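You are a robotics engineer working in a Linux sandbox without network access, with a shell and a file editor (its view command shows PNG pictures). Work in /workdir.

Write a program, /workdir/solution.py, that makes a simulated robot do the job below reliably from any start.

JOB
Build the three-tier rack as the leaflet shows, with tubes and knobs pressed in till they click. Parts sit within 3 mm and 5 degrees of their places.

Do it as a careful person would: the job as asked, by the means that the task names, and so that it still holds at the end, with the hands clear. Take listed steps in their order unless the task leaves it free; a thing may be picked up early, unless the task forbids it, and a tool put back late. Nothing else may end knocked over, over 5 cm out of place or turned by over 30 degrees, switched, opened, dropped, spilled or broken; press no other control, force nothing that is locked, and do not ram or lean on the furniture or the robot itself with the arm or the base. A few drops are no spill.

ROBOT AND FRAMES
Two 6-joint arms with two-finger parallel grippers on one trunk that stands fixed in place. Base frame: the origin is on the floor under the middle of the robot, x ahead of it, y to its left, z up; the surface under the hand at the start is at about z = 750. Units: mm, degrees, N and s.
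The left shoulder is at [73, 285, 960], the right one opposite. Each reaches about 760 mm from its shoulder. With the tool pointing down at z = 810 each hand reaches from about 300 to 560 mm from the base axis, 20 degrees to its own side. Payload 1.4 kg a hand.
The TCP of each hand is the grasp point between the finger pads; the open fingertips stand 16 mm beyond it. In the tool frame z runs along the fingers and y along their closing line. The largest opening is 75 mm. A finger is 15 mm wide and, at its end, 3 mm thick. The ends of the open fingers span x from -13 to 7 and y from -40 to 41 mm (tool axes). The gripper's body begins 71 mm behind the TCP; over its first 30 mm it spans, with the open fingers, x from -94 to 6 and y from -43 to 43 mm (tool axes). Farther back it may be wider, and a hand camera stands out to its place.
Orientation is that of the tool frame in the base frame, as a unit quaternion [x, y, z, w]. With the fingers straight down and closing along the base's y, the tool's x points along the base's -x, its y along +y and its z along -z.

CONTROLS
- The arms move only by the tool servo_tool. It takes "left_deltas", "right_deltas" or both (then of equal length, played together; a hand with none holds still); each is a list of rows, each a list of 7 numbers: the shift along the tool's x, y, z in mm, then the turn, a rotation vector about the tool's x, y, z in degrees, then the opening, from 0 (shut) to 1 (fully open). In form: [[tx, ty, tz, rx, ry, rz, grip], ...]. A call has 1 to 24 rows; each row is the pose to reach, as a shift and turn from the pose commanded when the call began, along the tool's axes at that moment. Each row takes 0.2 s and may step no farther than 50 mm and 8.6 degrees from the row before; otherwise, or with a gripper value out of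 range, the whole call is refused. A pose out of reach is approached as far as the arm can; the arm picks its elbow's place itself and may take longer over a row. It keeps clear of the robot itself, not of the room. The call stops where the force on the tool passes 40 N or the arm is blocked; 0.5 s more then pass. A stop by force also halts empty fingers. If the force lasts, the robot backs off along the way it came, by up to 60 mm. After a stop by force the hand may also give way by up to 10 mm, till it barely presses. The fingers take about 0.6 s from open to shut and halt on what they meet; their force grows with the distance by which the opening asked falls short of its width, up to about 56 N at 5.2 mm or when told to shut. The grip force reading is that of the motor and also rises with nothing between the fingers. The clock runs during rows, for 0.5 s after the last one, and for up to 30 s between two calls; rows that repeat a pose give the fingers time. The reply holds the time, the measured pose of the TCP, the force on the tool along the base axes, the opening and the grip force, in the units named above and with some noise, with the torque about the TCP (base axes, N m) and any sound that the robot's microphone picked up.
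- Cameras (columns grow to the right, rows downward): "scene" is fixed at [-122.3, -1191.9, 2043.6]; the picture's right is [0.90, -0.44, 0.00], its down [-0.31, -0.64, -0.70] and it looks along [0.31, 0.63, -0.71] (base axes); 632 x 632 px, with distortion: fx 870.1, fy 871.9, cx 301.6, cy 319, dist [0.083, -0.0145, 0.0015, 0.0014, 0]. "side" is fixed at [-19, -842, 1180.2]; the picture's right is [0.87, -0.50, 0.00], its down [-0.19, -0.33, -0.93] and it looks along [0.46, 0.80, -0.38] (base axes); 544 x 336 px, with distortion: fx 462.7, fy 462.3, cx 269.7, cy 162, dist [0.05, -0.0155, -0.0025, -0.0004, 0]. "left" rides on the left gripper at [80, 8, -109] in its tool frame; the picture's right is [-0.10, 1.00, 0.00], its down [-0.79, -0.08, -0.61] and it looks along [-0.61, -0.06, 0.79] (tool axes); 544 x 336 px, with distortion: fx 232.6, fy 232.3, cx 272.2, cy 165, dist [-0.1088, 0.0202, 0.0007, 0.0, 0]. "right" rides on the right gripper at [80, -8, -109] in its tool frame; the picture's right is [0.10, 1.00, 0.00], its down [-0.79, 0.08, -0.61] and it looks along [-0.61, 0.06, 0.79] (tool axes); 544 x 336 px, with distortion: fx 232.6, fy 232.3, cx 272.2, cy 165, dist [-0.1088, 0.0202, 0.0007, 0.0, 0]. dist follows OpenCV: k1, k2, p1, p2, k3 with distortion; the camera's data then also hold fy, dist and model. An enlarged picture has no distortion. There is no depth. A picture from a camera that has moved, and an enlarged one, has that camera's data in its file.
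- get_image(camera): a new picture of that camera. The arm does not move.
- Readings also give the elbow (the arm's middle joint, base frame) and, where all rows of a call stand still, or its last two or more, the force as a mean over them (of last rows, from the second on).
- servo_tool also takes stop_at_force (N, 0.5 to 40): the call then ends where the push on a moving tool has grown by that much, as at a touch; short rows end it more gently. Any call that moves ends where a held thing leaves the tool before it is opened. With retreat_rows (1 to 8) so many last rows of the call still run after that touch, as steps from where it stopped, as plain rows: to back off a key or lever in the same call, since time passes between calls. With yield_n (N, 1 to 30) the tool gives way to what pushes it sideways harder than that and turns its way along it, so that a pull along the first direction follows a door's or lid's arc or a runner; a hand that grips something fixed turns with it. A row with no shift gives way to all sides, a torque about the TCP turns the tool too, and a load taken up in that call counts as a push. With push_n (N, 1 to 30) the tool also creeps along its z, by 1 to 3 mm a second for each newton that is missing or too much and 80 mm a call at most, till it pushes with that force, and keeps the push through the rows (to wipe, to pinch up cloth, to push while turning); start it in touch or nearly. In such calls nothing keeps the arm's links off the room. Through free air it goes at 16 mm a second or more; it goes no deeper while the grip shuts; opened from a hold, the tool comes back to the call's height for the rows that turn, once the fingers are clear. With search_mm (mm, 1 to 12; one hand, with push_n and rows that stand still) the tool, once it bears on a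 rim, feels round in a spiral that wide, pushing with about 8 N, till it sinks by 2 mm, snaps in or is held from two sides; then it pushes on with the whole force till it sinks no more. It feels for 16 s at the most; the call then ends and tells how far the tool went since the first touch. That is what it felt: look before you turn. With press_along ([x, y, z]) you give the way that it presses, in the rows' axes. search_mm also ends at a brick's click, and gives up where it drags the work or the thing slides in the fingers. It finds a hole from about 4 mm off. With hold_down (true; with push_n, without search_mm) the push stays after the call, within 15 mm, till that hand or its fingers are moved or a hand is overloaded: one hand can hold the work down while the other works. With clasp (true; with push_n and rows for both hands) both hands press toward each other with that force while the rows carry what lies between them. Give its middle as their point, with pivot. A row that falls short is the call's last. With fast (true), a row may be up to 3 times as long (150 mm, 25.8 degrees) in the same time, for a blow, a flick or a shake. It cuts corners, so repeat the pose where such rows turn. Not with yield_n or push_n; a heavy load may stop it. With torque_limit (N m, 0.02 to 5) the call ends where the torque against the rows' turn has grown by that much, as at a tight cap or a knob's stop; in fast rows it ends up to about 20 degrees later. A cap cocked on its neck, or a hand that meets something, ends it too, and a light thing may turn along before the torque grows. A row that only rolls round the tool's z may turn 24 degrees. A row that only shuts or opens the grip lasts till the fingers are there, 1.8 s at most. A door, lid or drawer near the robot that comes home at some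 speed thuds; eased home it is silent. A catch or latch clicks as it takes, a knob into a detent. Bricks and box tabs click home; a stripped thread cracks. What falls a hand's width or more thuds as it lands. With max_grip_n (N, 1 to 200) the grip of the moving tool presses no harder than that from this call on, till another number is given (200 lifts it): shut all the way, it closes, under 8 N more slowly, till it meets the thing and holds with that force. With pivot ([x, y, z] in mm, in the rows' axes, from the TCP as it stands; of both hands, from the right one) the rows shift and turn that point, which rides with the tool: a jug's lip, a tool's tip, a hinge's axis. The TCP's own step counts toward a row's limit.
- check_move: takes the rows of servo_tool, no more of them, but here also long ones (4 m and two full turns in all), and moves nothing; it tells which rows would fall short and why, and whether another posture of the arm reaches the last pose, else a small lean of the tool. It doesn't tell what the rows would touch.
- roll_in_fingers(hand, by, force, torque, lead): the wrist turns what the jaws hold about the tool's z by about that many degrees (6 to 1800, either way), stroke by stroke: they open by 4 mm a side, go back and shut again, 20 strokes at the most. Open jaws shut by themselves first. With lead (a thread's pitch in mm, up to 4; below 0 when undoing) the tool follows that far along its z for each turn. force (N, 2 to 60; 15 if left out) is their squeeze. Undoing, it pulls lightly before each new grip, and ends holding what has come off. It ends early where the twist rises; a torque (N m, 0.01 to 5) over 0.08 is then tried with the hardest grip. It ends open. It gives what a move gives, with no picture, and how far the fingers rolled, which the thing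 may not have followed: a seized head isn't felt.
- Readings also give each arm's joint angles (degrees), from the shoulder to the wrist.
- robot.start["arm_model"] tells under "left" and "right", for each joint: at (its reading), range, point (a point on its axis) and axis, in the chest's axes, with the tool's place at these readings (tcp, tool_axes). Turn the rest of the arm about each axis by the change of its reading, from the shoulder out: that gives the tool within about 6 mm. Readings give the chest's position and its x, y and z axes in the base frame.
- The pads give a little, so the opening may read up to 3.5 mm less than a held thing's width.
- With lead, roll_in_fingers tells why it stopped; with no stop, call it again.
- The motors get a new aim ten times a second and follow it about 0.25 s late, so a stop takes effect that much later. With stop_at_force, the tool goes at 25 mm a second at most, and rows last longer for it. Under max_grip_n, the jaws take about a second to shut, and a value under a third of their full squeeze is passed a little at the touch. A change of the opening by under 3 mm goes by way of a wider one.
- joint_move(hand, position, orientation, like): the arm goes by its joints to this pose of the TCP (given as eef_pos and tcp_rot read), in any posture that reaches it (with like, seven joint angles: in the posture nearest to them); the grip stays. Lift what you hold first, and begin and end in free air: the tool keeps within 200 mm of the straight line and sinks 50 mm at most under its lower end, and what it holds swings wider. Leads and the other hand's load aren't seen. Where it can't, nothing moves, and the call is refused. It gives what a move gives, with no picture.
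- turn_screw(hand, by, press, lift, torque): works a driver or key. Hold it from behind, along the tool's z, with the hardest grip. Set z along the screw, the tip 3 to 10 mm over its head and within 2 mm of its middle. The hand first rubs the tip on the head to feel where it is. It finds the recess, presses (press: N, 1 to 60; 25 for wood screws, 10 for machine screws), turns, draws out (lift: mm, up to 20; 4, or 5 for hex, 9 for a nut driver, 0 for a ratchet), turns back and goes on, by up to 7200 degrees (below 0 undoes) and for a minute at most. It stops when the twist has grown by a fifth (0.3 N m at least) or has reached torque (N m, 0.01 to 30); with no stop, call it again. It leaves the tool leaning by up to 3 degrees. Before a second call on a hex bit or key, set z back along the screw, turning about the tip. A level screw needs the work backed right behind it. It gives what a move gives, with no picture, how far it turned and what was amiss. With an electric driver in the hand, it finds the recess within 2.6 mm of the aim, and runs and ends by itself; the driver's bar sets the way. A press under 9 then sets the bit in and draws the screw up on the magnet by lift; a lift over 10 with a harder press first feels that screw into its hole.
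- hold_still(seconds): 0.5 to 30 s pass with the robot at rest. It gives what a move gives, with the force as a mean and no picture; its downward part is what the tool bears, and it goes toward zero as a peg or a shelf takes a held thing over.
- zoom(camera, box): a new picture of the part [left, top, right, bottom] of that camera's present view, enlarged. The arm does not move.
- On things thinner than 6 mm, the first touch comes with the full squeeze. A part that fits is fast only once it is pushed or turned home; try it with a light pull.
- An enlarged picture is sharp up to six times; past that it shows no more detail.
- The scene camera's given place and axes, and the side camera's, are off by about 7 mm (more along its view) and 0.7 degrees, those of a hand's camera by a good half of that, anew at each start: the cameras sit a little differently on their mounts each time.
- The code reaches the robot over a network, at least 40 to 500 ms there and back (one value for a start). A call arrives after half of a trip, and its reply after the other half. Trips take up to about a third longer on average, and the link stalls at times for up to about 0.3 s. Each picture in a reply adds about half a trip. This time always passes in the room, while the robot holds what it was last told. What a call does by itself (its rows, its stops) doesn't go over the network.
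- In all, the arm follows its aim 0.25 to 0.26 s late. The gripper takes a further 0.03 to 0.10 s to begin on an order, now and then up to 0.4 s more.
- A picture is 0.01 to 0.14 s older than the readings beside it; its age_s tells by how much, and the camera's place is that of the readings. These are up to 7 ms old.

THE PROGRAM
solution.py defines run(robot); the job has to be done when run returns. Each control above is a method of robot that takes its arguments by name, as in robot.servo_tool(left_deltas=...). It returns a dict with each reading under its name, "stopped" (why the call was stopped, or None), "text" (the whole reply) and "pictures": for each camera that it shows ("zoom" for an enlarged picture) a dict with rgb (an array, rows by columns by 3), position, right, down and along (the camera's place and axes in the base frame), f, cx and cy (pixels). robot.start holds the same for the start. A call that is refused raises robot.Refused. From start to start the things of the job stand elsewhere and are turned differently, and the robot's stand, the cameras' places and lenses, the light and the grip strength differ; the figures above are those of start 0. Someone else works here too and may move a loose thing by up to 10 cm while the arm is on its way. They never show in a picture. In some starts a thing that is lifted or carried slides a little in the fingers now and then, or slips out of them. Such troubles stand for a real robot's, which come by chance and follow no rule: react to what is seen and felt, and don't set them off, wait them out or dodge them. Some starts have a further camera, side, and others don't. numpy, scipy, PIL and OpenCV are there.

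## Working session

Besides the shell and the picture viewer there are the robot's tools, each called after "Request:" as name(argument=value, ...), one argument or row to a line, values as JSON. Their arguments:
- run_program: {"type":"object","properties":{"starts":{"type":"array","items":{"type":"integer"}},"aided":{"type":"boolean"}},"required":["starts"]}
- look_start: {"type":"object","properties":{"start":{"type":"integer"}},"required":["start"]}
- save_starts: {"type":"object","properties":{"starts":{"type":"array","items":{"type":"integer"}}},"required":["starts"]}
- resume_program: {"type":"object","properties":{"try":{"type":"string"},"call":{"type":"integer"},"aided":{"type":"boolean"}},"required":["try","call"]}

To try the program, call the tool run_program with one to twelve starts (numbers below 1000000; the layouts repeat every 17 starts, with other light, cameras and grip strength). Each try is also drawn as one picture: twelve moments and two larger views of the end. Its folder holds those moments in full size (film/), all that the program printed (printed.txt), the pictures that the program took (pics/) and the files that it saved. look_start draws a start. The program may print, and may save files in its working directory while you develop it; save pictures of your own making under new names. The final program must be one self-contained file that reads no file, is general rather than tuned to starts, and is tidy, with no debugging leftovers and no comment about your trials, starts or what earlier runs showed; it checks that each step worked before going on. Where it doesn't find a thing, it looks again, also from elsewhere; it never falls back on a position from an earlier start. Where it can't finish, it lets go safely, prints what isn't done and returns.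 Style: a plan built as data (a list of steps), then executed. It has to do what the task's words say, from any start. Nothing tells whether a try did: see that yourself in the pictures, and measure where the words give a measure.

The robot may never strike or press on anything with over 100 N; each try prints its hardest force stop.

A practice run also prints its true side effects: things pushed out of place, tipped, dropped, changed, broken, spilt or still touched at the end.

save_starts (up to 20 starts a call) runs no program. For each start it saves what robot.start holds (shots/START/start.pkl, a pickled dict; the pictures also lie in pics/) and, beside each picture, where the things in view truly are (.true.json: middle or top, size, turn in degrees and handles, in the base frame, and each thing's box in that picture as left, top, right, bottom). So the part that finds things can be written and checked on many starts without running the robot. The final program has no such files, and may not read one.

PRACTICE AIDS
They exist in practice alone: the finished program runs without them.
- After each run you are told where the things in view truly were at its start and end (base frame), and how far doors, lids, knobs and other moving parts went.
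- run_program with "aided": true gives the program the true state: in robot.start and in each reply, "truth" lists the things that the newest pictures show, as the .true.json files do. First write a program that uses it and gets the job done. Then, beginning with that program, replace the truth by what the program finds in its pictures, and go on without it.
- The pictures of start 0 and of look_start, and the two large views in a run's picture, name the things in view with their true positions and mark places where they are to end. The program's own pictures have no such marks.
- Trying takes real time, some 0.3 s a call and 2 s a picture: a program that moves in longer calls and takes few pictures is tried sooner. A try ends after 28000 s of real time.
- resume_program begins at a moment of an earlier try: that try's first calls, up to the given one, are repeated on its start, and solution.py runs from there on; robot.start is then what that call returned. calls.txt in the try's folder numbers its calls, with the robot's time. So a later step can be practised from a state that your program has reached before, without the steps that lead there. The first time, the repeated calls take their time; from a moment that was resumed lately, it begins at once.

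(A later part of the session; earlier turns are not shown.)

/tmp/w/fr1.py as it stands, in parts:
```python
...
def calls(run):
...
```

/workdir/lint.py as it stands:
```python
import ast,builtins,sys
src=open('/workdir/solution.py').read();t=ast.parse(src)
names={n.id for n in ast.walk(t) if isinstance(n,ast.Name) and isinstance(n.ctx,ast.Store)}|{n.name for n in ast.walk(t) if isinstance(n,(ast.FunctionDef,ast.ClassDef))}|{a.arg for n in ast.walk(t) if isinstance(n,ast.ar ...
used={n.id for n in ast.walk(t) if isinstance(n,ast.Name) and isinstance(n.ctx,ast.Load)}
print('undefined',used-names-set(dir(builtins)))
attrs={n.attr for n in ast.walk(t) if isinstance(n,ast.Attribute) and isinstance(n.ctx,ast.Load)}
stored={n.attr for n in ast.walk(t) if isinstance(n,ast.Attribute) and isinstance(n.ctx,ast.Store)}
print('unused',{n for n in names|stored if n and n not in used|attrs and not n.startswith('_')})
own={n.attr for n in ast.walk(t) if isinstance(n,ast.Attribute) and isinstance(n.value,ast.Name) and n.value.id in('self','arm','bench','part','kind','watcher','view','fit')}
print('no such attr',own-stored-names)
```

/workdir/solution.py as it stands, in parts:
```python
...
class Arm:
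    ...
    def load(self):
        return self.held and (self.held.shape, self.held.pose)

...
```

Request:
run_program(
  starts=[120,121,122,123,124,125],
)

```text
start 120: the program ran to its end; ended at 1059 s after 836 calls; force stops 0; side effects: none; picture: runs/034_start120/film.png
truly, at the start (base frame, mm): green bottom tray middle [440.0, 100.0, 773.0], turned 14.0 degrees; pink middle tray middle [581.0, 456.0, 775.0], turned 174.0 degrees; cream top tray middle [326.0, 357.0, 777.0], turned -49.0 degrees; hanging cup middle [319.0, 601.0, 774.0], turned -78.0 degrees; hanging cup middle [232.0, 54.0, 774.0], turned 67.0 degrees; tray divider middle [295.0, -80.0, 781.0], turned -90.0 degrees; tray divider middle [295.0, -150.0, 781.0], turned -90.0 degrees; tray divider middle [295.0, -220.0, 781.0], turned -90.0 degrees; rack tube middle [510.0, -66.0, 808.0], turned 90.0 degrees; rack tube middle [510.0, -122.0, 808.0], turned 90.0 degrees; rack tube middle [510.0, -178.0, 808.0], turned 90.0 degrees; rack tube middle [510.0, -234.0, 808.0], turned 90.0 degrees; rack tube middle [455.0, -66.0, 808.0], turned 90.0 degrees; rack tube middle [455.0, -122.0, 808.0], turned 90.0 degrees; rack tube middle [455.0, -178.0, 808.0], turned 90.0 degrees; rack tube middle [455.0, -234.0, 808.0], turned 90.0 degrees
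truly, at the end (base frame, mm): green bottom tray middle [351.0, 82.0, 773.0], turned -30.0 degrees; pink middle tray middle [350.0, 82.0, 890.0], turned 150.0 degrees; cream top tray middle [350.0, 82.0, 1003.0], turned -30.0 degrees; hanging cup middle [430.0, 37.0, 1000.0], turned 150.0 degrees; hanging cup middle [271.0, 128.0, 1000.0], turned -30.0 degrees; tray divider middle [350.0, 83.0, 1011.0], turned -30.0 degrees; tray divider middle [350.0, 82.0, 785.0], turned -30.0 degrees; tray divider middle [350.0, 82.0, 898.0], turned -30.0 degrees; rack tube middle [297.0, 159.0, 833.0], turned 139.0 degrees; rack tube middle [257.0, 91.0, 833.0], turned 140.0 degrees; rack tube middle [296.0, 159.0, 946.0], turned 138.0 degrees; rack tube middle [257.0, 91.0, 946.0], turned 159.0 degrees; rack tube middle [444.0, 72.0, 833.0], turned 101.0 degrees; rack tube middle [405.0, 5.0, 833.0], turned 119.0 degrees; rack tube middle [444.0, 73.0, 946.0], turned 119.0 degrees; rack tube middle [405.0, 5.0, 946.0], turned 120.0 degrees
The rack is built.

start 121: the program ran to its end; ended at 1352 s after 898 calls; force stops 0; side effects: none; picture: runs/034_start121/film.png
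truly, at the start (base frame, mm): green bottom tray middle [492.0, 184.0, 773.0], turned -14.0 degrees; pink middle tray middle [625.0, 447.0, 775.0], turned -176.0 degrees; cream top tray middle [400.0, 415.0, 777.0], turned -90.0 degrees; hanging cup middle [296.0, 278.0, 779.0], turned 107.0 degrees; hanging cup middle [281.0, 546.0, 779.0], turned 2.0 degrees; tray divider middle [334.0, -86.0, 781.0], turned -88.0 degrees; tray divider middle [336.0, -156.0, 781.0], turned -88.0 degrees; tray divider middle [339.0, -226.0, 781.0], turned -88.0 degrees; rack tube middle [548.0, -64.0, 808.0], turned 92.0 degrees; rack tube middle [550.0, -120.0, 808.0], turned 92.0 degrees; rack tube middle [552.0, -176.0, 808.0], turned 92.0 degrees; rack tube middle [554.0, -232.0, 808.0], turned 92.0 degrees; rack tube middle [493.0, -66.0, 808.0], turned 92.0 degrees; rack tube middle [495.0, -122.0, 808.0], turned 92.0 degrees; rack tube middle [497.0, -178.0, 808.0], turned 92.0 degrees; rack tube middle [499.0, -234.0, 808.0], turned 92.0 degrees
truly, at the end (base frame, mm): green bottom tray middle [339.0, 86.0, 773.0], turned -31.0 degrees; pink middle tray middle [339.0, 86.0, 890.0], turned 149.0 degrees; cream top tray middle [338.0, 86.0, 1003.0], turned 149.0 degrees; hanging cup middle [417.0, 38.0, 1000.0], turned 149.0 degrees; hanging cup middle [260.0, 134.0, 1000.0], turned -31.0 degrees; tray divider middle [339.0, 87.0, 785.0], turned -31.0 degrees; tray divider middle [338.0, 86.0, 898.0], turned -31.0 degrees; tray divider middle [338.0, 86.0, 1011.0], turned -31.0 degrees; rack tube middle [392.0, 9.0, 833.0], turned 89.0 degrees; rack tube middle [246.0, 97.0, 833.0], turned 162.0 degrees; rack tube middle [286.0, 164.0, 946.0], turned 162.0 degrees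; rack tube middle [245.0, 97.0, 946.0], turned -178.0 degrees; rack tube middle [433.0, 76.0, 833.0], turned 122.0 degrees; rack tube middle [286.0, 164.0, 833.0], turned 162.0 degrees; rack tube middle [432.0, 76.0, 946.0], turned 122.0 degrees; rack tube middle [392.0, 9.0, 946.0], turned 122.0 degrees
Starting over: the tube is not between the fingers
The rack is built.

start 122: the program ran to its end; ended at 1217 s after 862 calls; force stops 0; side effects: none; picture: runs/034_start122/film.png
truly, at the start (base frame, mm): green bottom tray middle [400.0, -97.0, 773.0], turned -80.0 degrees; pink middle tray middle [546.0, 224.0, 777.0], turned -94.0 degrees; cream top tray middle [406.0, 235.0, 777.0], turned -94.0 degrees; hanging cup middle [306.0, 216.0, 782.0], turned -6.0 degrees; hanging cup middle [464.0, 61.0, 774.0], turned 147.0 degrees; tray divider middle [345.0, -280.0, 781.0], turned -90.0 degrees; tray divider middle [345.0, -350.0, 781.0], turned -90.0 degrees; tray divider middle [345.0, -420.0, 781.0], turned -90.0 degrees; rack tube middle [560.0, -266.0, 808.0], turned 90.0 degrees; rack tube middle [560.0, -322.0, 808.0], turned 90.0 degrees; rack tube middle [560.0, -378.0, 808.0], turned 90.0 degrees; rack tube middle [560.0, -434.0, 808.0], turned 90.0 degrees; rack tube middle [505.0, -266.0, 808.0], turned 90.0 degrees; rack tube middle [505.0, -322.0, 808.0], turned 90.0 degrees; rack tube middle [505.0, -378.0, 808.0], turned 90.0 degrees; rack tube middle [505.0, -434.0, 808.0], turned 90.0 degrees
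truly, at the end (base frame, mm): green bottom tray middle [337.0, -29.0, 773.0], turned -45.0 degrees; pink middle tray middle [337.0, -29.0, 890.0], turned -45.0 degrees; cream top tray middle [336.0, -30.0, 1003.0], turned -45.0 degrees; hanging cup middle [271.0, 35.0, 1000.0], turned -45.0 degrees; hanging cup middle [402.0, -94.0, 1000.0], turned 135.0 degrees; tray divider middle [336.0, -29.0, 1011.0], turned -45.0 degrees; tray divider middle [337.0, -28.0, 785.0], turned -45.0 degrees; tray divider middle [337.0, -29.0, 898.0], turned -45.0 degrees; rack tube middle [304.0, 59.0, 833.0], turned 145.0 degrees; rack tube middle [249.0, 3.0, 833.0], turned 146.0 degrees; rack tube middle [304.0, 59.0, 946.0], turned 145.0 degrees; rack tube middle [249.0, 3.0, 946.0], turned 166.0 degrees; rack tube middle [425.0, -62.0, 833.0], turned 124.0 degrees; rack tube middle [370.0, -117.0, 833.0], turned 125.0 degrees; rack tube middle [425.0, -62.0, 946.0], turned 125.0 degrees; rack tube middle [370.0, -118.0, 946.0], turned 145.0 degrees
The rack is built.

start 123: the program ran to its end; ended at 1432 s after 896 calls; force stops 0; side effects: none; picture: runs/034_start123/film.png
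truly, at the start (base frame, mm): green bottom tray middle [504.0, -7.0, 773.0], turned -71.0 degrees; pink middle tray middle [590.0, 317.0, 777.0], turned -6.0 degrees; cream top tray middle [400.0, 265.0, 777.0], turned -90.0 degrees; hanging cup middle [356.0, 41.0, 774.0], turned 42.0 degrees; hanging cup middle [248.0, 165.0, 780.0], turned 61.0 degrees; tray divider middle [345.0, -230.0, 781.0], turned -90.0 degrees; tray divider middle [345.0, -300.0, 781.0], turned -90.0 degrees; tray divider middle [345.0, -370.0, 781.0], turned -90.0 degrees; rack tube middle [560.0, -216.0, 808.0], turned 90.0 degrees; rack tube middle [560.0, -272.0, 808.0], turned 90.0 degrees; rack tube middle [560.0, -328.0, 808.0], turned 90.0 degrees; rack tube middle [560.0, -384.0, 808.0], turned 90.0 degrees; rack tube middle [505.0, -216.0, 808.0], turned 90.0 degrees; rack tube middle [505.0, -272.0, 808.0], turned 90.0 degrees; rack tube middle [505.0, -328.0, 808.0], turned 90.0 degrees; rack tube middle [505.0, -384.0, 808.0], turned 90.0 degrees
truly, at the end (base frame, mm): green bottom tray middle [341.0, -6.0, 773.0], turned -46.0 degrees; pink middle tray middle [341.0, -6.0, 890.0], turned -46.0 degrees; cream top tray middle [340.0, -6.0, 1003.0], turned -46.0 degrees; hanging cup middle [404.0, -72.0, 1000.0], turned 134.0 degrees; hanging cup middle [275.0, 59.0, 1000.0], turned -46.0 degrees; tray divider middle [341.0, -6.0, 898.0], turned -46.0 degrees; tray divider middle [340.0, -6.0, 1011.0], turned -46.0 degrees; tray divider middle [341.0, -6.0, 785.0], turned -46.0 degrees; rack tube middle [429.0, -40.0, 833.0], turned 104.0 degrees; rack tube middle [373.0, -95.0, 833.0], turned 124.0 degrees; rack tube middle [428.0, -40.0, 946.0], turned 125.0 degrees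; rack tube middle [372.0, -95.0, 946.0], turned 125.0 degrees; rack tube middle [310.0, 82.0, 833.0], turned 124.0 degrees; rack tube middle [254.0, 28.0, 833.0], turned 144.0 degrees; rack tube middle [309.0, 82.0, 946.0], turned 144.0 degrees; rack tube middle [253.0, 28.0, 946.0], turned 144.0 degrees
Starting over: the divider is not between the fingers
The rack is built.

start 124: the program ran to its end; ended at 1483 s after 895 calls; force stops 0; side effects: none; picture: runs/034_start124/film.png
truly, at the start (base frame, mm): green bottom tray middle [371.0, 50.0, 773.0], turned 139.0 degrees; pink middle tray middle [541.0, 328.0, 777.0], turned -101.0 degrees; cream top tray middle [404.0, 356.0, 777.0], turned -101.0 degrees; hanging cup middle [288.0, 453.0, 782.0], turned 102.0 degrees; hanging cup middle [253.0, 295.0, 782.0], turned -26.0 degrees; tray divider middle [345.0, -180.0, 781.0], turned -90.0 degrees; tray divider middle [345.0, -250.0, 781.0], turned -90.0 degrees; tray divider middle [345.0, -320.0, 781.0], turned -90.0 degrees; rack tube middle [560.0, -166.0, 808.0], turned 90.0 degrees; rack tube middle [560.0, -222.0, 808.0], turned 90.0 degrees; rack tube middle [560.0, -278.0, 808.0], turned 90.0 degrees; rack tube middle [560.0, -334.0, 808.0], turned 90.0 degrees; rack tube middle [505.0, -166.0, 808.0], turned 90.0 degrees; rack tube middle [505.0, -222.0, 808.0], turned 90.0 degrees; rack tube middle [505.0, -278.0, 808.0], turned 90.0 degrees; rack tube middle [505.0, -334.0, 808.0], turned 90.0 degrees
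truly, at the end (base frame, mm): green bottom tray middle [357.0, 1.0, 773.0], turned 135.0 degrees; pink middle tray middle [357.0, 1.0, 890.0], turned 135.0 degrees; cream top tray middle [356.0, 1.0, 1003.0], turned 135.0 degrees; hanging cup middle [421.0, -64.0, 1000.0], turned 135.0 degrees; hanging cup middle [290.0, 65.0, 1000.0], turned -45.0 degrees; tray divider middle [356.0, 1.0, 1011.0], turned -45.0 degrees; tray divider middle [356.0, 1.0, 898.0], turned -45.0 degrees; tray divider middle [357.0, 2.0, 785.0], turned -45.0 degrees; rack tube middle [445.0, -32.0, 833.0], turned 105.0 degrees; rack tube middle [269.0, 33.0, 833.0], turned 145.0 degrees; rack tube middle [445.0, -31.0, 946.0], turned 125.0 degrees; rack tube middle [268.0, 33.0, 946.0], turned 145.0 degrees; rack tube middle [324.0, 89.0, 833.0], turned 125.0 degrees; rack tube middle [390.0, -87.0, 833.0], turned 105.0 degrees; rack tube middle [323.0, 89.0, 946.0], turned 145.0 degrees; rack tube middle [390.0, -87.0, 946.0], turned 125.0 degrees
Starting over: the fingers did not close on the cup
Starting over: the fingers did not close on the cup
The rack is built.

start 125: the program ran to its end; ended at 1416 s after 1078 calls; force stops 0; side effects: none; picture: runs/034_start125/film.png
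truly, at the start (base frame, mm): green bottom tray middle [483.0, 63.0, 773.0], turned 139.0 degrees; pink middle tray middle [547.0, 381.0, 777.0], turned -93.0 degrees; cream top tray middle [337.0, 318.0, 777.0], turned -19.0 degrees; hanging cup middle [392.0, 479.0, 782.0], turned -1.0 degrees; hanging cup middle [516.0, 218.0, 774.0], turned 131.0 degrees; tray divider middle [345.0, -130.0, 781.0], turned -90.0 degrees; tray divider middle [345.0, -200.0, 781.0], turned -90.0 degrees; tray divider middle [345.0, -270.0, 781.0], turned -90.0 degrees; rack tube middle [560.0, -116.0, 808.0], turned 90.0 degrees; rack tube middle [560.0, -172.0, 808.0], turned 90.0 degrees; rack tube middle [560.0, -228.0, 808.0], turned 90.0 degrees; rack tube middle [560.0, -284.0, 808.0], turned 90.0 degrees; rack tube middle [505.0, -116.0, 808.0], turned 90.0 degrees; rack tube middle [505.0, -172.0, 808.0], turned 90.0 degrees; rack tube middle [505.0, -228.0, 808.0], turned 90.0 degrees; rack tube middle [505.0, -284.0, 808.0], turned 90.0 degrees
truly, at the end (base frame, mm): green bottom tray middle [325.0, 28.0, 773.0], turned 155.0 degrees; pink middle tray middle [325.0, 27.0, 890.0], turned 155.0 degrees; cream top tray middle [325.0, 28.0, 1003.0], turned -25.0 degrees; hanging cup middle [242.0, 67.0, 1000.0], turned -25.0 degrees; hanging cup middle [408.0, -11.0, 1000.0], turned 155.0 degrees; tray divider middle [326.0, 28.0, 898.0], turned -25.0 degrees; tray divider middle [326.0, 28.0, 1011.0], turned -25.0 degrees; tray divider middle [325.0, 28.0, 785.0], turned -25.0 degrees; rack tube middle [386.0, -44.0, 833.0], turned 104.0 degrees; rack tube middle [231.0, 29.0, 833.0], turned 143.0 degrees; rack tube middle [265.0, 99.0, 946.0], turned 164.0 degrees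; rack tube middle [231.0, 28.0, 946.0], turned 164.0 degrees; rack tube middle [419.0, 27.0, 833.0], turned 124.0 degrees; rack tube middle [265.0, 100.0, 833.0], turned 143.0 degrees; rack tube middle [419.0, 26.0, 946.0], turned 125.0 degrees; rack tube middle [386.0, -45.0, 946.0], turned 124.0 degrees
Starting over: something holds the left hand back
Starting over: something holds the left hand back
The rack is built.
```

```bash
cd /workdir && cmp solution.py final_034.py && ls runs/034_start120/film | tr '\n' ' ' && python3 - <<'E'
import cv2,numpy as np
ims=[cv2.imread(f'runs/034_start{n}/film.png')[600:1000,0:640] for n in range(120,126)]
cv2.imwrite('/tmp/w/a.png',np.vstack([np.hstack(ims[:3]),np.hstack(ims[3:])]))
E
```

```text
00_0s.png 01_37s.png 02_76s.png 03_127s.png 04_180s.png 05_257s.png 06_354s.png 07_491s.png 08_677s.png 09_797s.png 10_933s.png 11_1059s.png 
```

View /tmp/w/a.png

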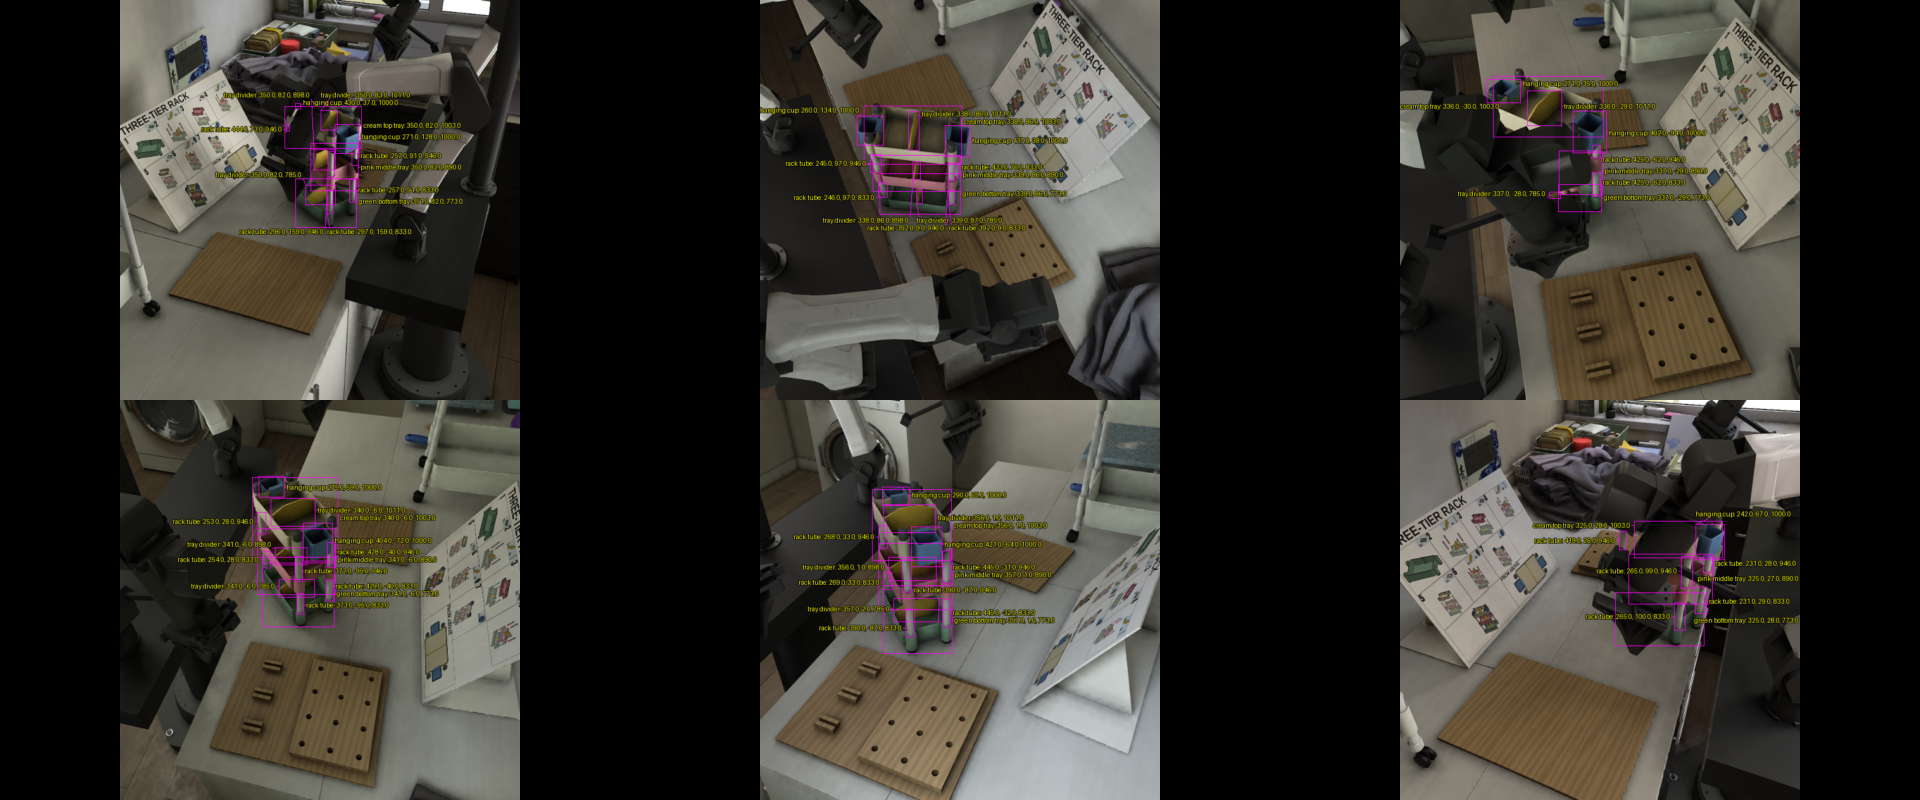

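```bash
cd /workdir && cat > /tmp/w/kn.py <<'E'
"""kn.py RUN starts... : for each try, the last film frame and the last hand-camera pictures of the top tray"""
import sys,glob,os,json,cv2,numpy as np
rows=[]
for n in sys.argv[2:]:
    d=f'/workdir/runs/{sys.argv[1]}_start{n}'
    fs=sorted((f for f in glob.glob(d+'/pics/*_zoom.png')),key=lambda f:int(os.path.basename(f).split('_')[0]))
    tiles=[]
    for f in (fs[-1],fs[-2],fs[-13],fs[-22],fs[-23]):
        im=cv2.resize((255*(cv2.imread(f)/255)**.6).astype(np.uint8),(380,235));cv2.putText(im,n+' '+os.path.basename(f),(4,16),0,.5,(0,255,255),1);tiles.append(im)
    rows.append(np.hstack(tiles))
cv2.imwrite('/tmp/w/a.png',np.vstack(rows))
E
python3 /tmp/w/kn.py 034 120 121 122 123 124 125
```

```text
(no output)
```

View /tmp/w/a.png

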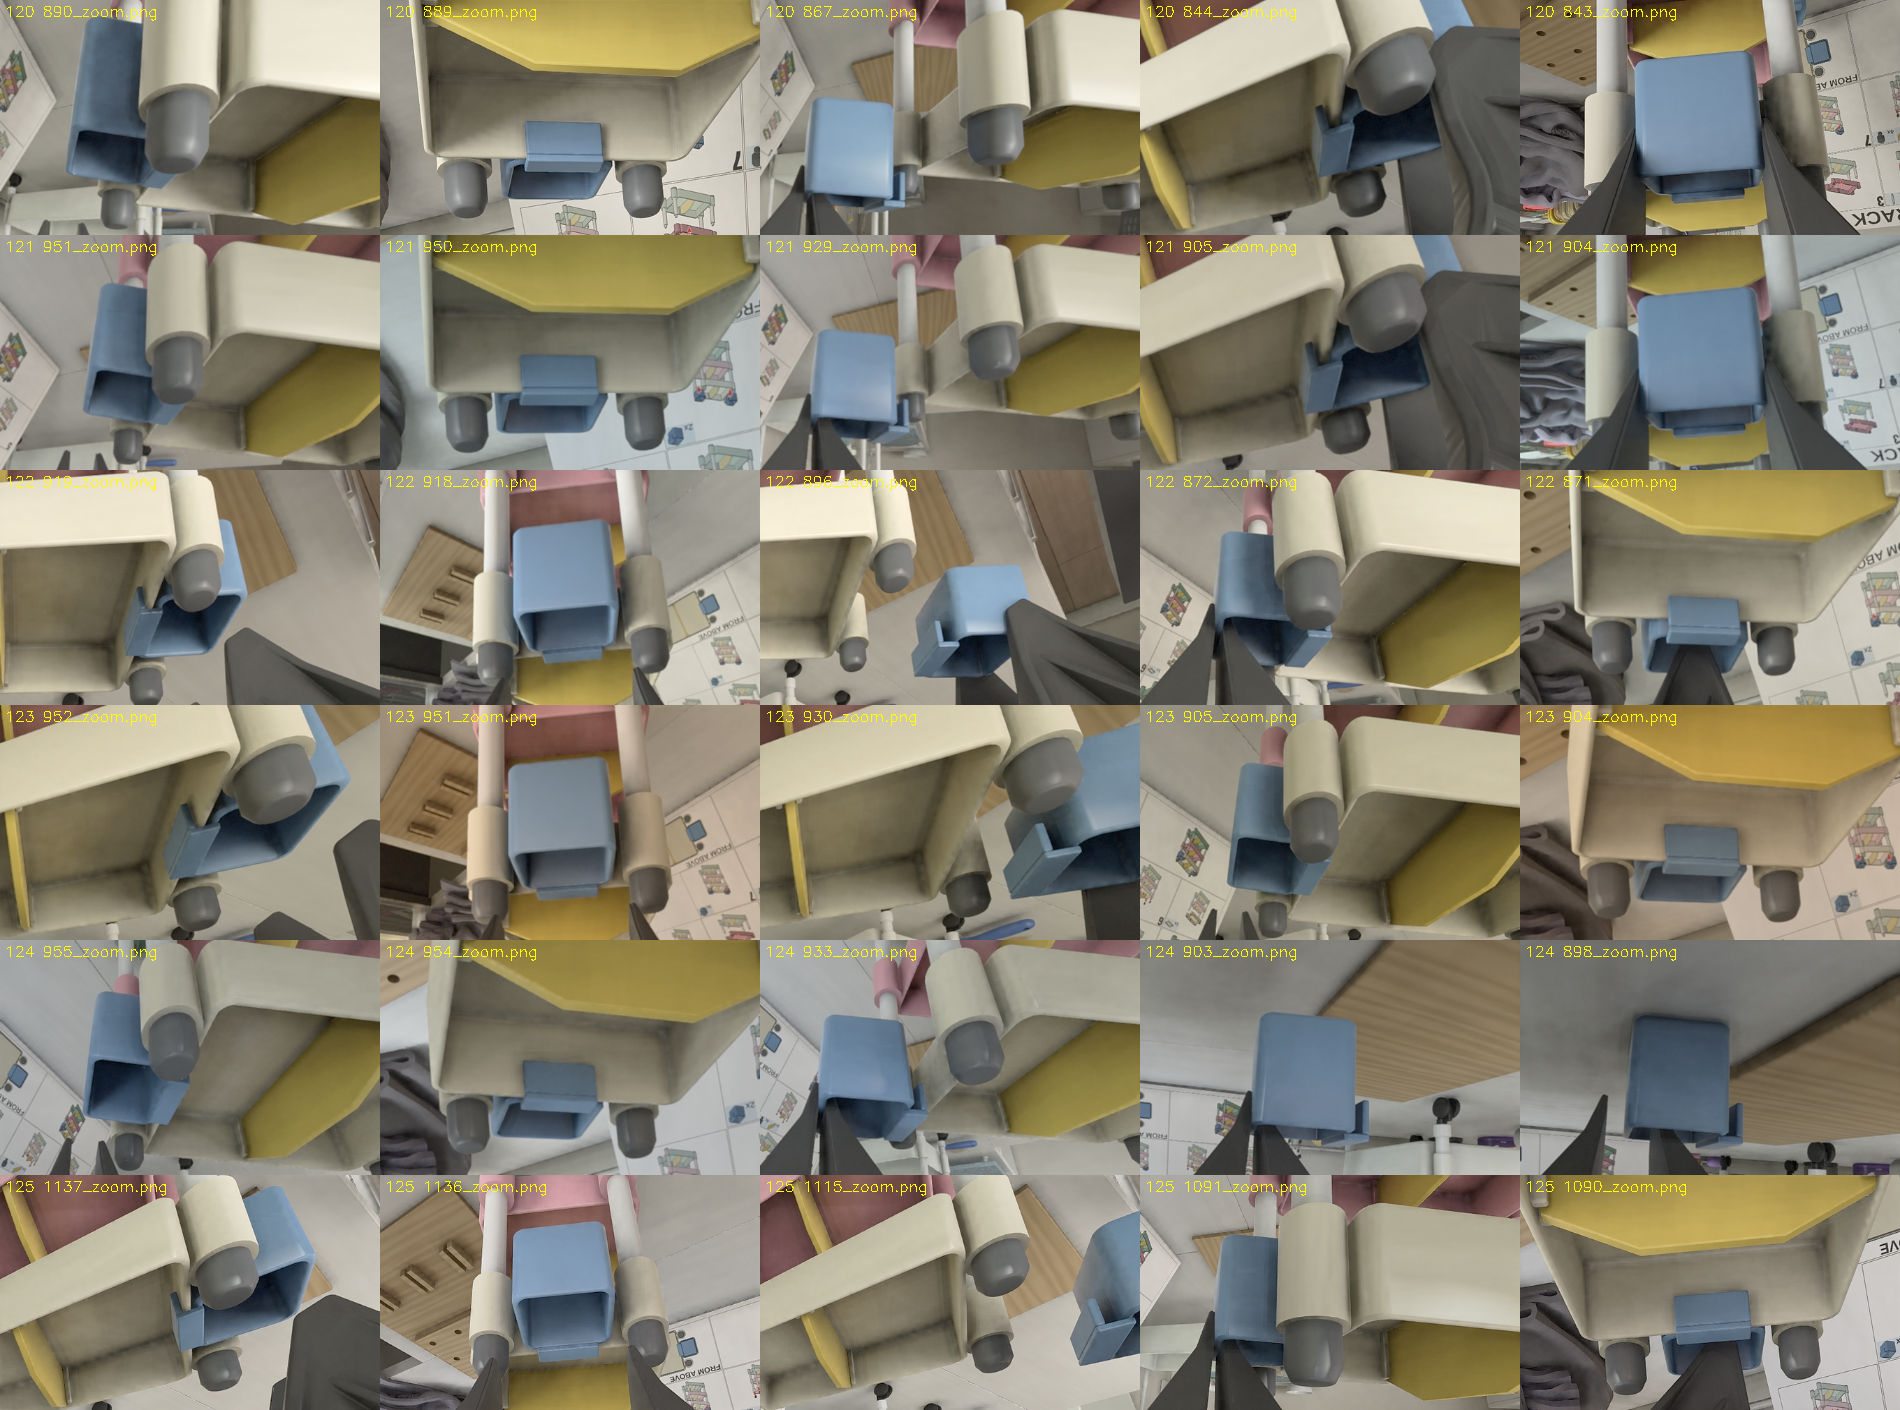

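Request:
run_program(
  starts=[126,127,128,129,130,131],
)

```text
start 126: the program ran to its end; ended at 1300 s after 955 calls; force stops 0; side effects: none; picture: runs/035_start126/film.png
truly, at the start (base frame, mm): green bottom tray middle [523.0, -22.0, 773.0], turned -114.0 degrees; pink middle tray middle [534.0, 240.0, 777.0], turned -91.0 degrees; cream top tray middle [332.0, 232.0, 777.0], turned 137.0 degrees; hanging cup middle [276.0, 7.0, 774.0], turned 129.0 degrees; hanging cup middle [328.0, -127.0, 774.0], turned -57.0 degrees; tray divider middle [345.0, -280.0, 781.0], turned -90.0 degrees; tray divider middle [345.0, -350.0, 781.0], turned -90.0 degrees; tray divider middle [345.0, -420.0, 781.0], turned -90.0 degrees; rack tube middle [560.0, -266.0, 808.0], turned 90.0 degrees; rack tube middle [560.0, -322.0, 808.0], turned 90.0 degrees; rack tube middle [560.0, -378.0, 808.0], turned 90.0 degrees; rack tube middle [560.0, -434.0, 808.0], turned 90.0 degrees; rack tube middle [505.0, -266.0, 808.0], turned 90.0 degrees; rack tube middle [505.0, -322.0, 808.0], turned 90.0 degrees; rack tube middle [505.0, -378.0, 808.0], turned 90.0 degrees; rack tube middle [505.0, -434.0, 808.0], turned 90.0 degrees
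truly, at the end (base frame, mm): green bottom tray middle [341.0, 7.0, 773.0], turned -29.0 degrees; pink middle tray middle [341.0, 7.0, 890.0], turned -29.0 degrees; cream top tray middle [340.0, 7.0, 1003.0], turned 151.0 degrees; hanging cup middle [421.0, -37.0, 1000.0], turned 151.0 degrees; hanging cup middle [260.0, 52.0, 1000.0], turned -29.0 degrees; tray divider middle [341.0, 8.0, 785.0], turned -29.0 degrees; tray divider middle [341.0, 8.0, 898.0], turned -29.0 degrees; tray divider middle [340.0, 7.0, 1011.0], turned -29.0 degrees; rack tube middle [286.0, 83.0, 833.0], turned 140.0 degrees; rack tube middle [248.0, 15.0, 833.0], turned 141.0 degrees; rack tube middle [285.0, 83.0, 946.0], turned 141.0 degrees; rack tube middle [247.0, 15.0, 946.0], turned 161.0 degrees; rack tube middle [435.0, -1.0, 833.0], turned 120.0 degrees; rack tube middle [397.0, -69.0, 833.0], turned 120.0 degrees; rack tube middle [434.0, 0.0, 946.0], turned 141.0 degrees; rack tube middle [396.0, -68.0, 946.0], turned 140.0 degrees
The rack is built.

start 127: the program ran to its end; ended at 1147 s after 868 calls; force stops 0; side effects: none; picture: runs/035_start127/film.png
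truly, at the start (base frame, mm): green bottom tray middle [445.0, 33.0, 773.0], turned 0.0 degrees; pink middle tray middle [508.0, 288.0, 777.0], turned -93.0 degrees; cream top tray middle [368.0, 296.0, 777.0], turned -93.0 degrees; hanging cup middle [235.0, 164.0, 778.0], turned -78.0 degrees; hanging cup middle [292.0, 93.0, 774.0], turned 82.0 degrees; tray divider middle [288.0, -182.0, 781.0], turned -90.0 degrees; tray divider middle [288.0, -252.0, 781.0], turned -90.0 degrees; tray divider middle [288.0, -322.0, 781.0], turned -90.0 degrees; rack tube middle [503.0, -168.0, 808.0], turned 90.0 degrees; rack tube middle [503.0, -224.0, 808.0], turned 90.0 degrees; rack tube middle [503.0, -280.0, 808.0], turned 90.0 degrees; rack tube middle [503.0, -336.0, 808.0], turned 90.0 degrees; rack tube middle [448.0, -168.0, 808.0], turned 90.0 degrees; rack tube middle [448.0, -224.0, 808.0], turned 90.0 degrees; rack tube middle [448.0, -280.0, 808.0], turned 90.0 degrees; rack tube middle [448.0, -336.0, 808.0], turned 90.0 degrees
truly, at the end (base frame, mm): green bottom tray middle [328.0, 82.0, 773.0], turned -30.0 degrees; pink middle tray middle [328.0, 81.0, 890.0], turned 150.0 degrees; cream top tray middle [327.0, 81.0, 1003.0], turned 150.0 degrees; hanging cup middle [248.0, 127.0, 1000.0], turned -30.0 degrees; hanging cup middle [407.0, 35.0, 1000.0], turned 150.0 degrees; tray divider middle [328.0, 81.0, 785.0], turned -30.0 degrees; tray divider middle [327.0, 81.0, 898.0], turned -30.0 degrees; tray divider middle [327.0, 81.0, 1011.0], turned -30.0 degrees; rack tube middle [274.0, 158.0, 833.0], turned 139.0 degrees; rack tube middle [235.0, 91.0, 833.0], turned 159.0 degrees; rack tube middle [273.0, 158.0, 946.0], turned 159.0 degrees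; rack tube middle [234.0, 90.0, 946.0], turned 180.0 degrees; rack tube middle [422.0, 72.0, 833.0], turned 120.0 degrees; rack tube middle [382.0, 5.0, 833.0], turned 120.0 degrees; rack tube middle [421.0, 72.0, 946.0], turned 140.0 degrees; rack tube middle [382.0, 4.0, 946.0], turned 140.0 degrees
Starting over: the cup is not between the fingers
The rack is built.

start 128: the program ran to its end; ended at 1127 s after 907 calls; force stops 0; side effects: none; picture: runs/035_start128/film.png
truly, at the start (base frame, mm): green bottom tray middle [533.0, 10.0, 773.0], turned 125.0 degrees; pink middle tray middle [540.0, 265.0, 777.0], turned -90.0 degrees; cream top tray middle [338.0, 331.0, 777.0], turned 24.0 degrees; hanging cup middle [374.0, 2.0, 774.0], turned -24.0 degrees; hanging cup middle [277.0, -13.0, 774.0], turned -174.0 degrees; tray divider middle [345.0, -230.0, 781.0], turned -90.0 degrees; tray divider middle [345.0, -300.0, 781.0], turned -90.0 degrees; tray divider middle [345.0, -370.0, 781.0], turned -90.0 degrees; rack tube middle [560.0, -216.0, 808.0], turned 90.0 degrees; rack tube middle [560.0, -272.0, 808.0], turned 90.0 degrees; rack tube middle [560.0, -328.0, 808.0], turned 90.0 degrees; rack tube middle [560.0, -384.0, 808.0], turned 90.0 degrees; rack tube middle [505.0, -216.0, 808.0], turned 90.0 degrees; rack tube middle [505.0, -272.0, 808.0], turned 90.0 degrees; rack tube middle [505.0, -328.0, 808.0], turned 90.0 degrees; rack tube middle [505.0, -384.0, 808.0], turned 90.0 degrees
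truly, at the end (base frame, mm): green bottom tray middle [352.0, 1.0, 773.0], turned 136.0 degrees; pink middle tray middle [351.0, 1.0, 890.0], turned -44.0 degrees; cream top tray middle [351.0, 0.0, 1003.0], turned -44.0 degrees; hanging cup middle [286.0, 65.0, 1000.0], turned -44.0 degrees; hanging cup middle [416.0, -64.0, 1000.0], turned 136.0 degrees; tray divider middle [352.0, 1.0, 785.0], turned -45.0 degrees; tray divider middle [352.0, 1.0, 898.0], turned -44.0 degrees; tray divider middle [351.0, 1.0, 1011.0], turned -45.0 degrees; rack tube middle [440.0, -31.0, 833.0], turned 125.0 degrees; rack tube middle [386.0, -87.0, 833.0], turned 126.0 degrees; rack tube middle [440.0, -32.0, 946.0], turned 125.0 degrees; rack tube middle [385.0, -87.0, 946.0], turned 126.0 degrees; rack tube middle [318.0, 88.0, 833.0], turned 125.0 degrees; rack tube middle [264.0, 33.0, 833.0], turned 145.0 degrees; rack tube middle [318.0, 88.0, 946.0], turned 145.0 degrees; rack tube middle [263.0, 33.0, 946.0], turned 146.0 degrees
The rack is built.

start 129: the program ran to its end; ended at 1162 s after 853 calls; force stops 0; side effects: none; picture: runs/035_start129/film.png
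truly, at the start (base frame, mm): green bottom tray middle [407.0, 21.0, 773.0], turned 80.0 degrees; pink middle tray middle [535.0, 309.0, 777.0], turned -99.0 degrees; cream top tray middle [399.0, 294.0, 777.0], turned -92.0 degrees; hanging cup middle [239.0, 380.0, 777.0], turned 171.0 degrees; hanging cup middle [269.0, 127.0, 774.0], turned -74.0 degrees; tray divider middle [345.0, -180.0, 781.0], turned -90.0 degrees; tray divider middle [345.0, -250.0, 781.0], turned -90.0 degrees; tray divider middle [345.0, -320.0, 781.0], turned -90.0 degrees; rack tube middle [560.0, -166.0, 808.0], turned 90.0 degrees; rack tube middle [560.0, -222.0, 808.0], turned 90.0 degrees; rack tube middle [560.0, -278.0, 808.0], turned 90.0 degrees; rack tube middle [560.0, -334.0, 808.0], turned 90.0 degrees; rack tube middle [505.0, -166.0, 808.0], turned 90.0 degrees; rack tube middle [505.0, -222.0, 808.0], turned 90.0 degrees; rack tube middle [505.0, -278.0, 808.0], turned 90.0 degrees; rack tube middle [505.0, -334.0, 808.0], turned 90.0 degrees
truly, at the end (base frame, mm): green bottom tray middle [335.0, 23.0, 773.0], turned 150.0 degrees; pink middle tray middle [335.0, 23.0, 890.0], turned 150.0 degrees; cream top tray middle [334.0, 22.0, 1003.0], turned 150.0 degrees; hanging cup middle [414.0, -23.0, 1000.0], turned 150.0 degrees; hanging cup middle [255.0, 68.0, 1000.0], turned -30.0 degrees; tray divider middle [335.0, 23.0, 898.0], turned -30.0 degrees; tray divider middle [335.0, 23.0, 785.0], turned -30.0 degrees; tray divider middle [335.0, 23.0, 1011.0], turned -29.0 degrees; rack tube middle [280.0, 99.0, 833.0], turned 139.0 degrees; rack tube middle [242.0, 31.0, 833.0], turned 160.0 degrees; rack tube middle [279.0, 99.0, 946.0], turned 160.0 degrees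; rack tube middle [241.0, 31.0, 946.0], turned 160.0 degrees; rack tube middle [429.0, 14.0, 833.0], turned 100.0 degrees; rack tube middle [390.0, -54.0, 833.0], turned 120.0 degrees; rack tube middle [428.0, 14.0, 946.0], turned 120.0 degrees; rack tube middle [390.0, -53.0, 946.0], turned 121.0 degrees
Starting over: the cup is not between the fingers
Starting over: the divider is not between the fingers
Starting over: the knob is not between the fingers
The rack is built.

start 130: the program ran to its end; ended at 985 s after 827 calls; force stops 0; side effects: none; picture: runs/035_start130/film.png
truly, at the start (base frame, mm): green bottom tray middle [419.0, -27.0, 773.0], turned -139.0 degrees; pink middle tray middle [530.0, 255.0, 777.0], turned -91.0 degrees; cream top tray middle [390.0, 257.0, 777.0], turned -91.0 degrees; hanging cup middle [397.0, 420.0, 774.0], turned -174.0 degrees; hanging cup middle [260.0, 57.0, 774.0], turned -105.0 degrees; tray divider middle [345.0, -230.0, 781.0], turned -90.0 degrees; tray divider middle [345.0, -300.0, 781.0], turned -90.0 degrees; tray divider middle [345.0, -370.0, 781.0], turned -90.0 degrees; rack tube middle [560.0, -216.0, 808.0], turned 90.0 degrees; rack tube middle [560.0, -272.0, 808.0], turned 90.0 degrees; rack tube middle [560.0, -328.0, 808.0], turned 90.0 degrees; rack tube middle [560.0, -384.0, 808.0], turned 90.0 degrees; rack tube middle [505.0, -216.0, 808.0], turned 90.0 degrees; rack tube middle [505.0, -272.0, 808.0], turned 90.0 degrees; rack tube middle [505.0, -328.0, 808.0], turned 90.0 degrees; rack tube middle [505.0, -384.0, 808.0], turned 90.0 degrees
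truly, at the end (base frame, mm): green bottom tray middle [339.0, -6.0, 773.0], turned 135.0 degrees; pink middle tray middle [338.0, -5.0, 890.0], turned -45.0 degrees; cream top tray middle [337.0, -6.0, 1003.0], turned -45.0 degrees; hanging cup middle [403.0, -70.0, 1000.0], turned 135.0 degrees; hanging cup middle [272.0, 59.0, 1000.0], turned -45.0 degrees; tray divider middle [339.0, -5.0, 785.0], turned -45.0 degrees; tray divider middle [338.0, -5.0, 898.0], turned -45.0 degrees; tray divider middle [338.0, -5.0, 1011.0], turned -45.0 degrees; rack tube middle [427.0, -39.0, 833.0], turned 125.0 degrees; rack tube middle [372.0, -94.0, 833.0], turned 125.0 degrees; rack tube middle [426.0, -38.0, 946.0], turned 125.0 degrees; rack tube middle [371.0, -93.0, 946.0], turned 146.0 degrees; rack tube middle [306.0, 82.0, 833.0], turned 124.0 degrees; rack tube middle [251.0, 27.0, 833.0], turned 164.0 degrees; rack tube middle [305.0, 83.0, 946.0], turned 146.0 degrees; rack tube middle [250.0, 27.0, 946.0], turned -175.0 degrees
The rack is built.

start 131: the program ran to its end; ended at 1248 s after 892 calls; force stops 0; side effects: none; picture: runs/035_start131/film.png
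truly, at the start (base frame, mm): green bottom tray middle [305.0, 123.0, 773.0], turned -49.0 degrees; pink middle tray middle [493.0, 409.0, 777.0], turned -92.0 degrees; cream top tray middle [353.0, 415.0, 777.0], turned -92.0 degrees; hanging cup middle [205.0, 453.0, 780.0], turned -141.0 degrees; hanging cup middle [470.0, 224.0, 774.0], turned -57.0 degrees; tray divider middle [295.0, -80.0, 781.0], turned -90.0 degrees; tray divider middle [295.0, -150.0, 781.0], turned -90.0 degrees; tray divider middle [295.0, -220.0, 781.0], turned -90.0 degrees; rack tube middle [510.0, -66.0, 808.0], turned 90.0 degrees; rack tube middle [510.0, -122.0, 808.0], turned 90.0 degrees; rack tube middle [510.0, -178.0, 808.0], turned 90.0 degrees; rack tube middle [510.0, -234.0, 808.0], turned 90.0 degrees; rack tube middle [455.0, -66.0, 808.0], turned 90.0 degrees; rack tube middle [455.0, -122.0, 808.0], turned 90.0 degrees; rack tube middle [455.0, -178.0, 808.0], turned 90.0 degrees; rack tube middle [455.0, -234.0, 808.0], turned 90.0 degrees
truly, at the end (base frame, mm): green bottom tray middle [329.0, 74.0, 773.0], turned -30.0 degrees; pink middle tray middle [328.0, 74.0, 890.0], turned 150.0 degrees; cream top tray middle [328.0, 74.0, 1003.0], turned 150.0 degrees; hanging cup middle [408.0, 29.0, 1000.0], turned 150.0 degrees; hanging cup middle [248.0, 120.0, 1000.0], turned -30.0 degrees; tray divider middle [329.0, 75.0, 785.0], turned -30.0 degrees; tray divider middle [328.0, 75.0, 898.0], turned -30.0 degrees; tray divider middle [327.0, 75.0, 1011.0], turned -30.0 degrees; rack tube middle [275.0, 151.0, 833.0], turned 139.0 degrees; rack tube middle [235.0, 84.0, 833.0], turned 139.0 degrees; rack tube middle [274.0, 151.0, 946.0], turned 139.0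 degrees; rack tube middle [235.0, 83.0, 946.0], turned 160.0 degrees; rack tube middle [422.0, 65.0, 833.0], turned 120.0 degrees; rack tube middle [383.0, -2.0, 833.0], turned 120.0 degrees; rack tube middle [422.0, 65.0, 946.0], turned 120.0 degrees; rack tube middle [383.0, -2.0, 946.0], turned 120.0 degrees
The rack is built.
```

```bash
cd /workdir && cat > /tmp/w/kn2.py <<'E'
import sys,glob,os,json,cv2,numpy as np
rows=[]
for run in sys.argv[1:]:
    d=f'/workdir/runs/{run}'
    fs=sorted(glob.glob(d+'/pics/*_zoom.png'),key=lambda f:int(os.path.basename(f).split('_')[0]))
    J=[json.load(open(f[:-3]+'json')) for f in fs[-90:]];fs=fs[-90:]
    high=[j['position'][2]>1045 for j in J]
    # the last pair of pictures before the hands went down for the second cup
    i=len(fs)-1
    while i>0 and high[i]:i-=1
    while i>1 and not(high[i] and high[i-1] and high[i-2] and high[i-3] and high[i-4]):i-=1
    tiles=[]
    for f in (fs[-1],fs[-2],fs[i],fs[i-1]):
        im=cv2.resize((255*(cv2.imread(f)/255)**.6).astype(np.uint8),(340,200));cv2.putText(im,run[-3:]+' '+os.path.basename(f),(4,16),0,.5,(0,0,255),1);tiles.append(im)
    rows.append(np.hstack(tiles))
cv2.imwrite('/tmp/w/a.png',np.vstack(rows))
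E
python3 /tmp/w/kn2.py 034_start124 035_start126 035_start127 035_start128 035_start129 035_start130 035_start131
cmp solution.py final_034.py && cmp solution.py runs/035_start131/solution.py && echo identical; python3 lint.py; awk 'length>130' solution.py | wc -l; grep -n -i "start [0-9]\|trial\|debug\|TODO\|earlier run\|pickle\|imwrite\|truth" solution.py; grep -n "print(" solution.py; sed -n 1,28p solution.py
python3 - <<'E'
L=[l.split() for l in open('/workdir/runs/034_start125/calls.txt')]
run=0
for i,l in enumerate(L):
    if l[-1]=='servo_tool':run+=1
    else:
        if run>=9:print('servo run',run,'ending before call',l[0],l[1])
        run=0
E
```

```text
identical
undefined set()
unused {'fill_seat', 'lay_ready', 'clear_site', 'found_rack'}
no such attr set()
0
1645:                print("Calibrating again:", trouble)
2480:                print("Starting over:", trouble)
2511:                print("Clearing the hands again:", trouble)
2522:        print("Giving up:", trouble)
2525:    print("Not in place: " + ", ".join(missing) if missing else "The rack is built.")
"""Build the three-tier rack of the leaflet with two soft arms.

The hand cameras find the parts by fitting their known outlines to the pictures.
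One hand carries a part while both cameras watch it being lined up with its seat.
Lengths are in mm, angles in degrees, forces in N; a pose is a 4 x 4 matrix.
"""
import contextlib
import itertools
import math
from collections import namedtuple

import cv2
import numpy as np
from scipy.linalg import block_diag
from scipy.optimize import least_squares
from scipy.sparse.csgraph import dijkstra
from scipy.spatial import ConvexHull, KDTree
from scipy.spatial.transform import Rotation

TABLE = 750.0
RAD = math.pi / 180
UP = np.array([0.0, 0.0, 1.0])


class Trouble(Exception):
    """Something did not work out; the step that met it looks again and starts over."""


servo run 13 ending before call 882 1133.3
servo run 13 ending before call 896 1161.3
```

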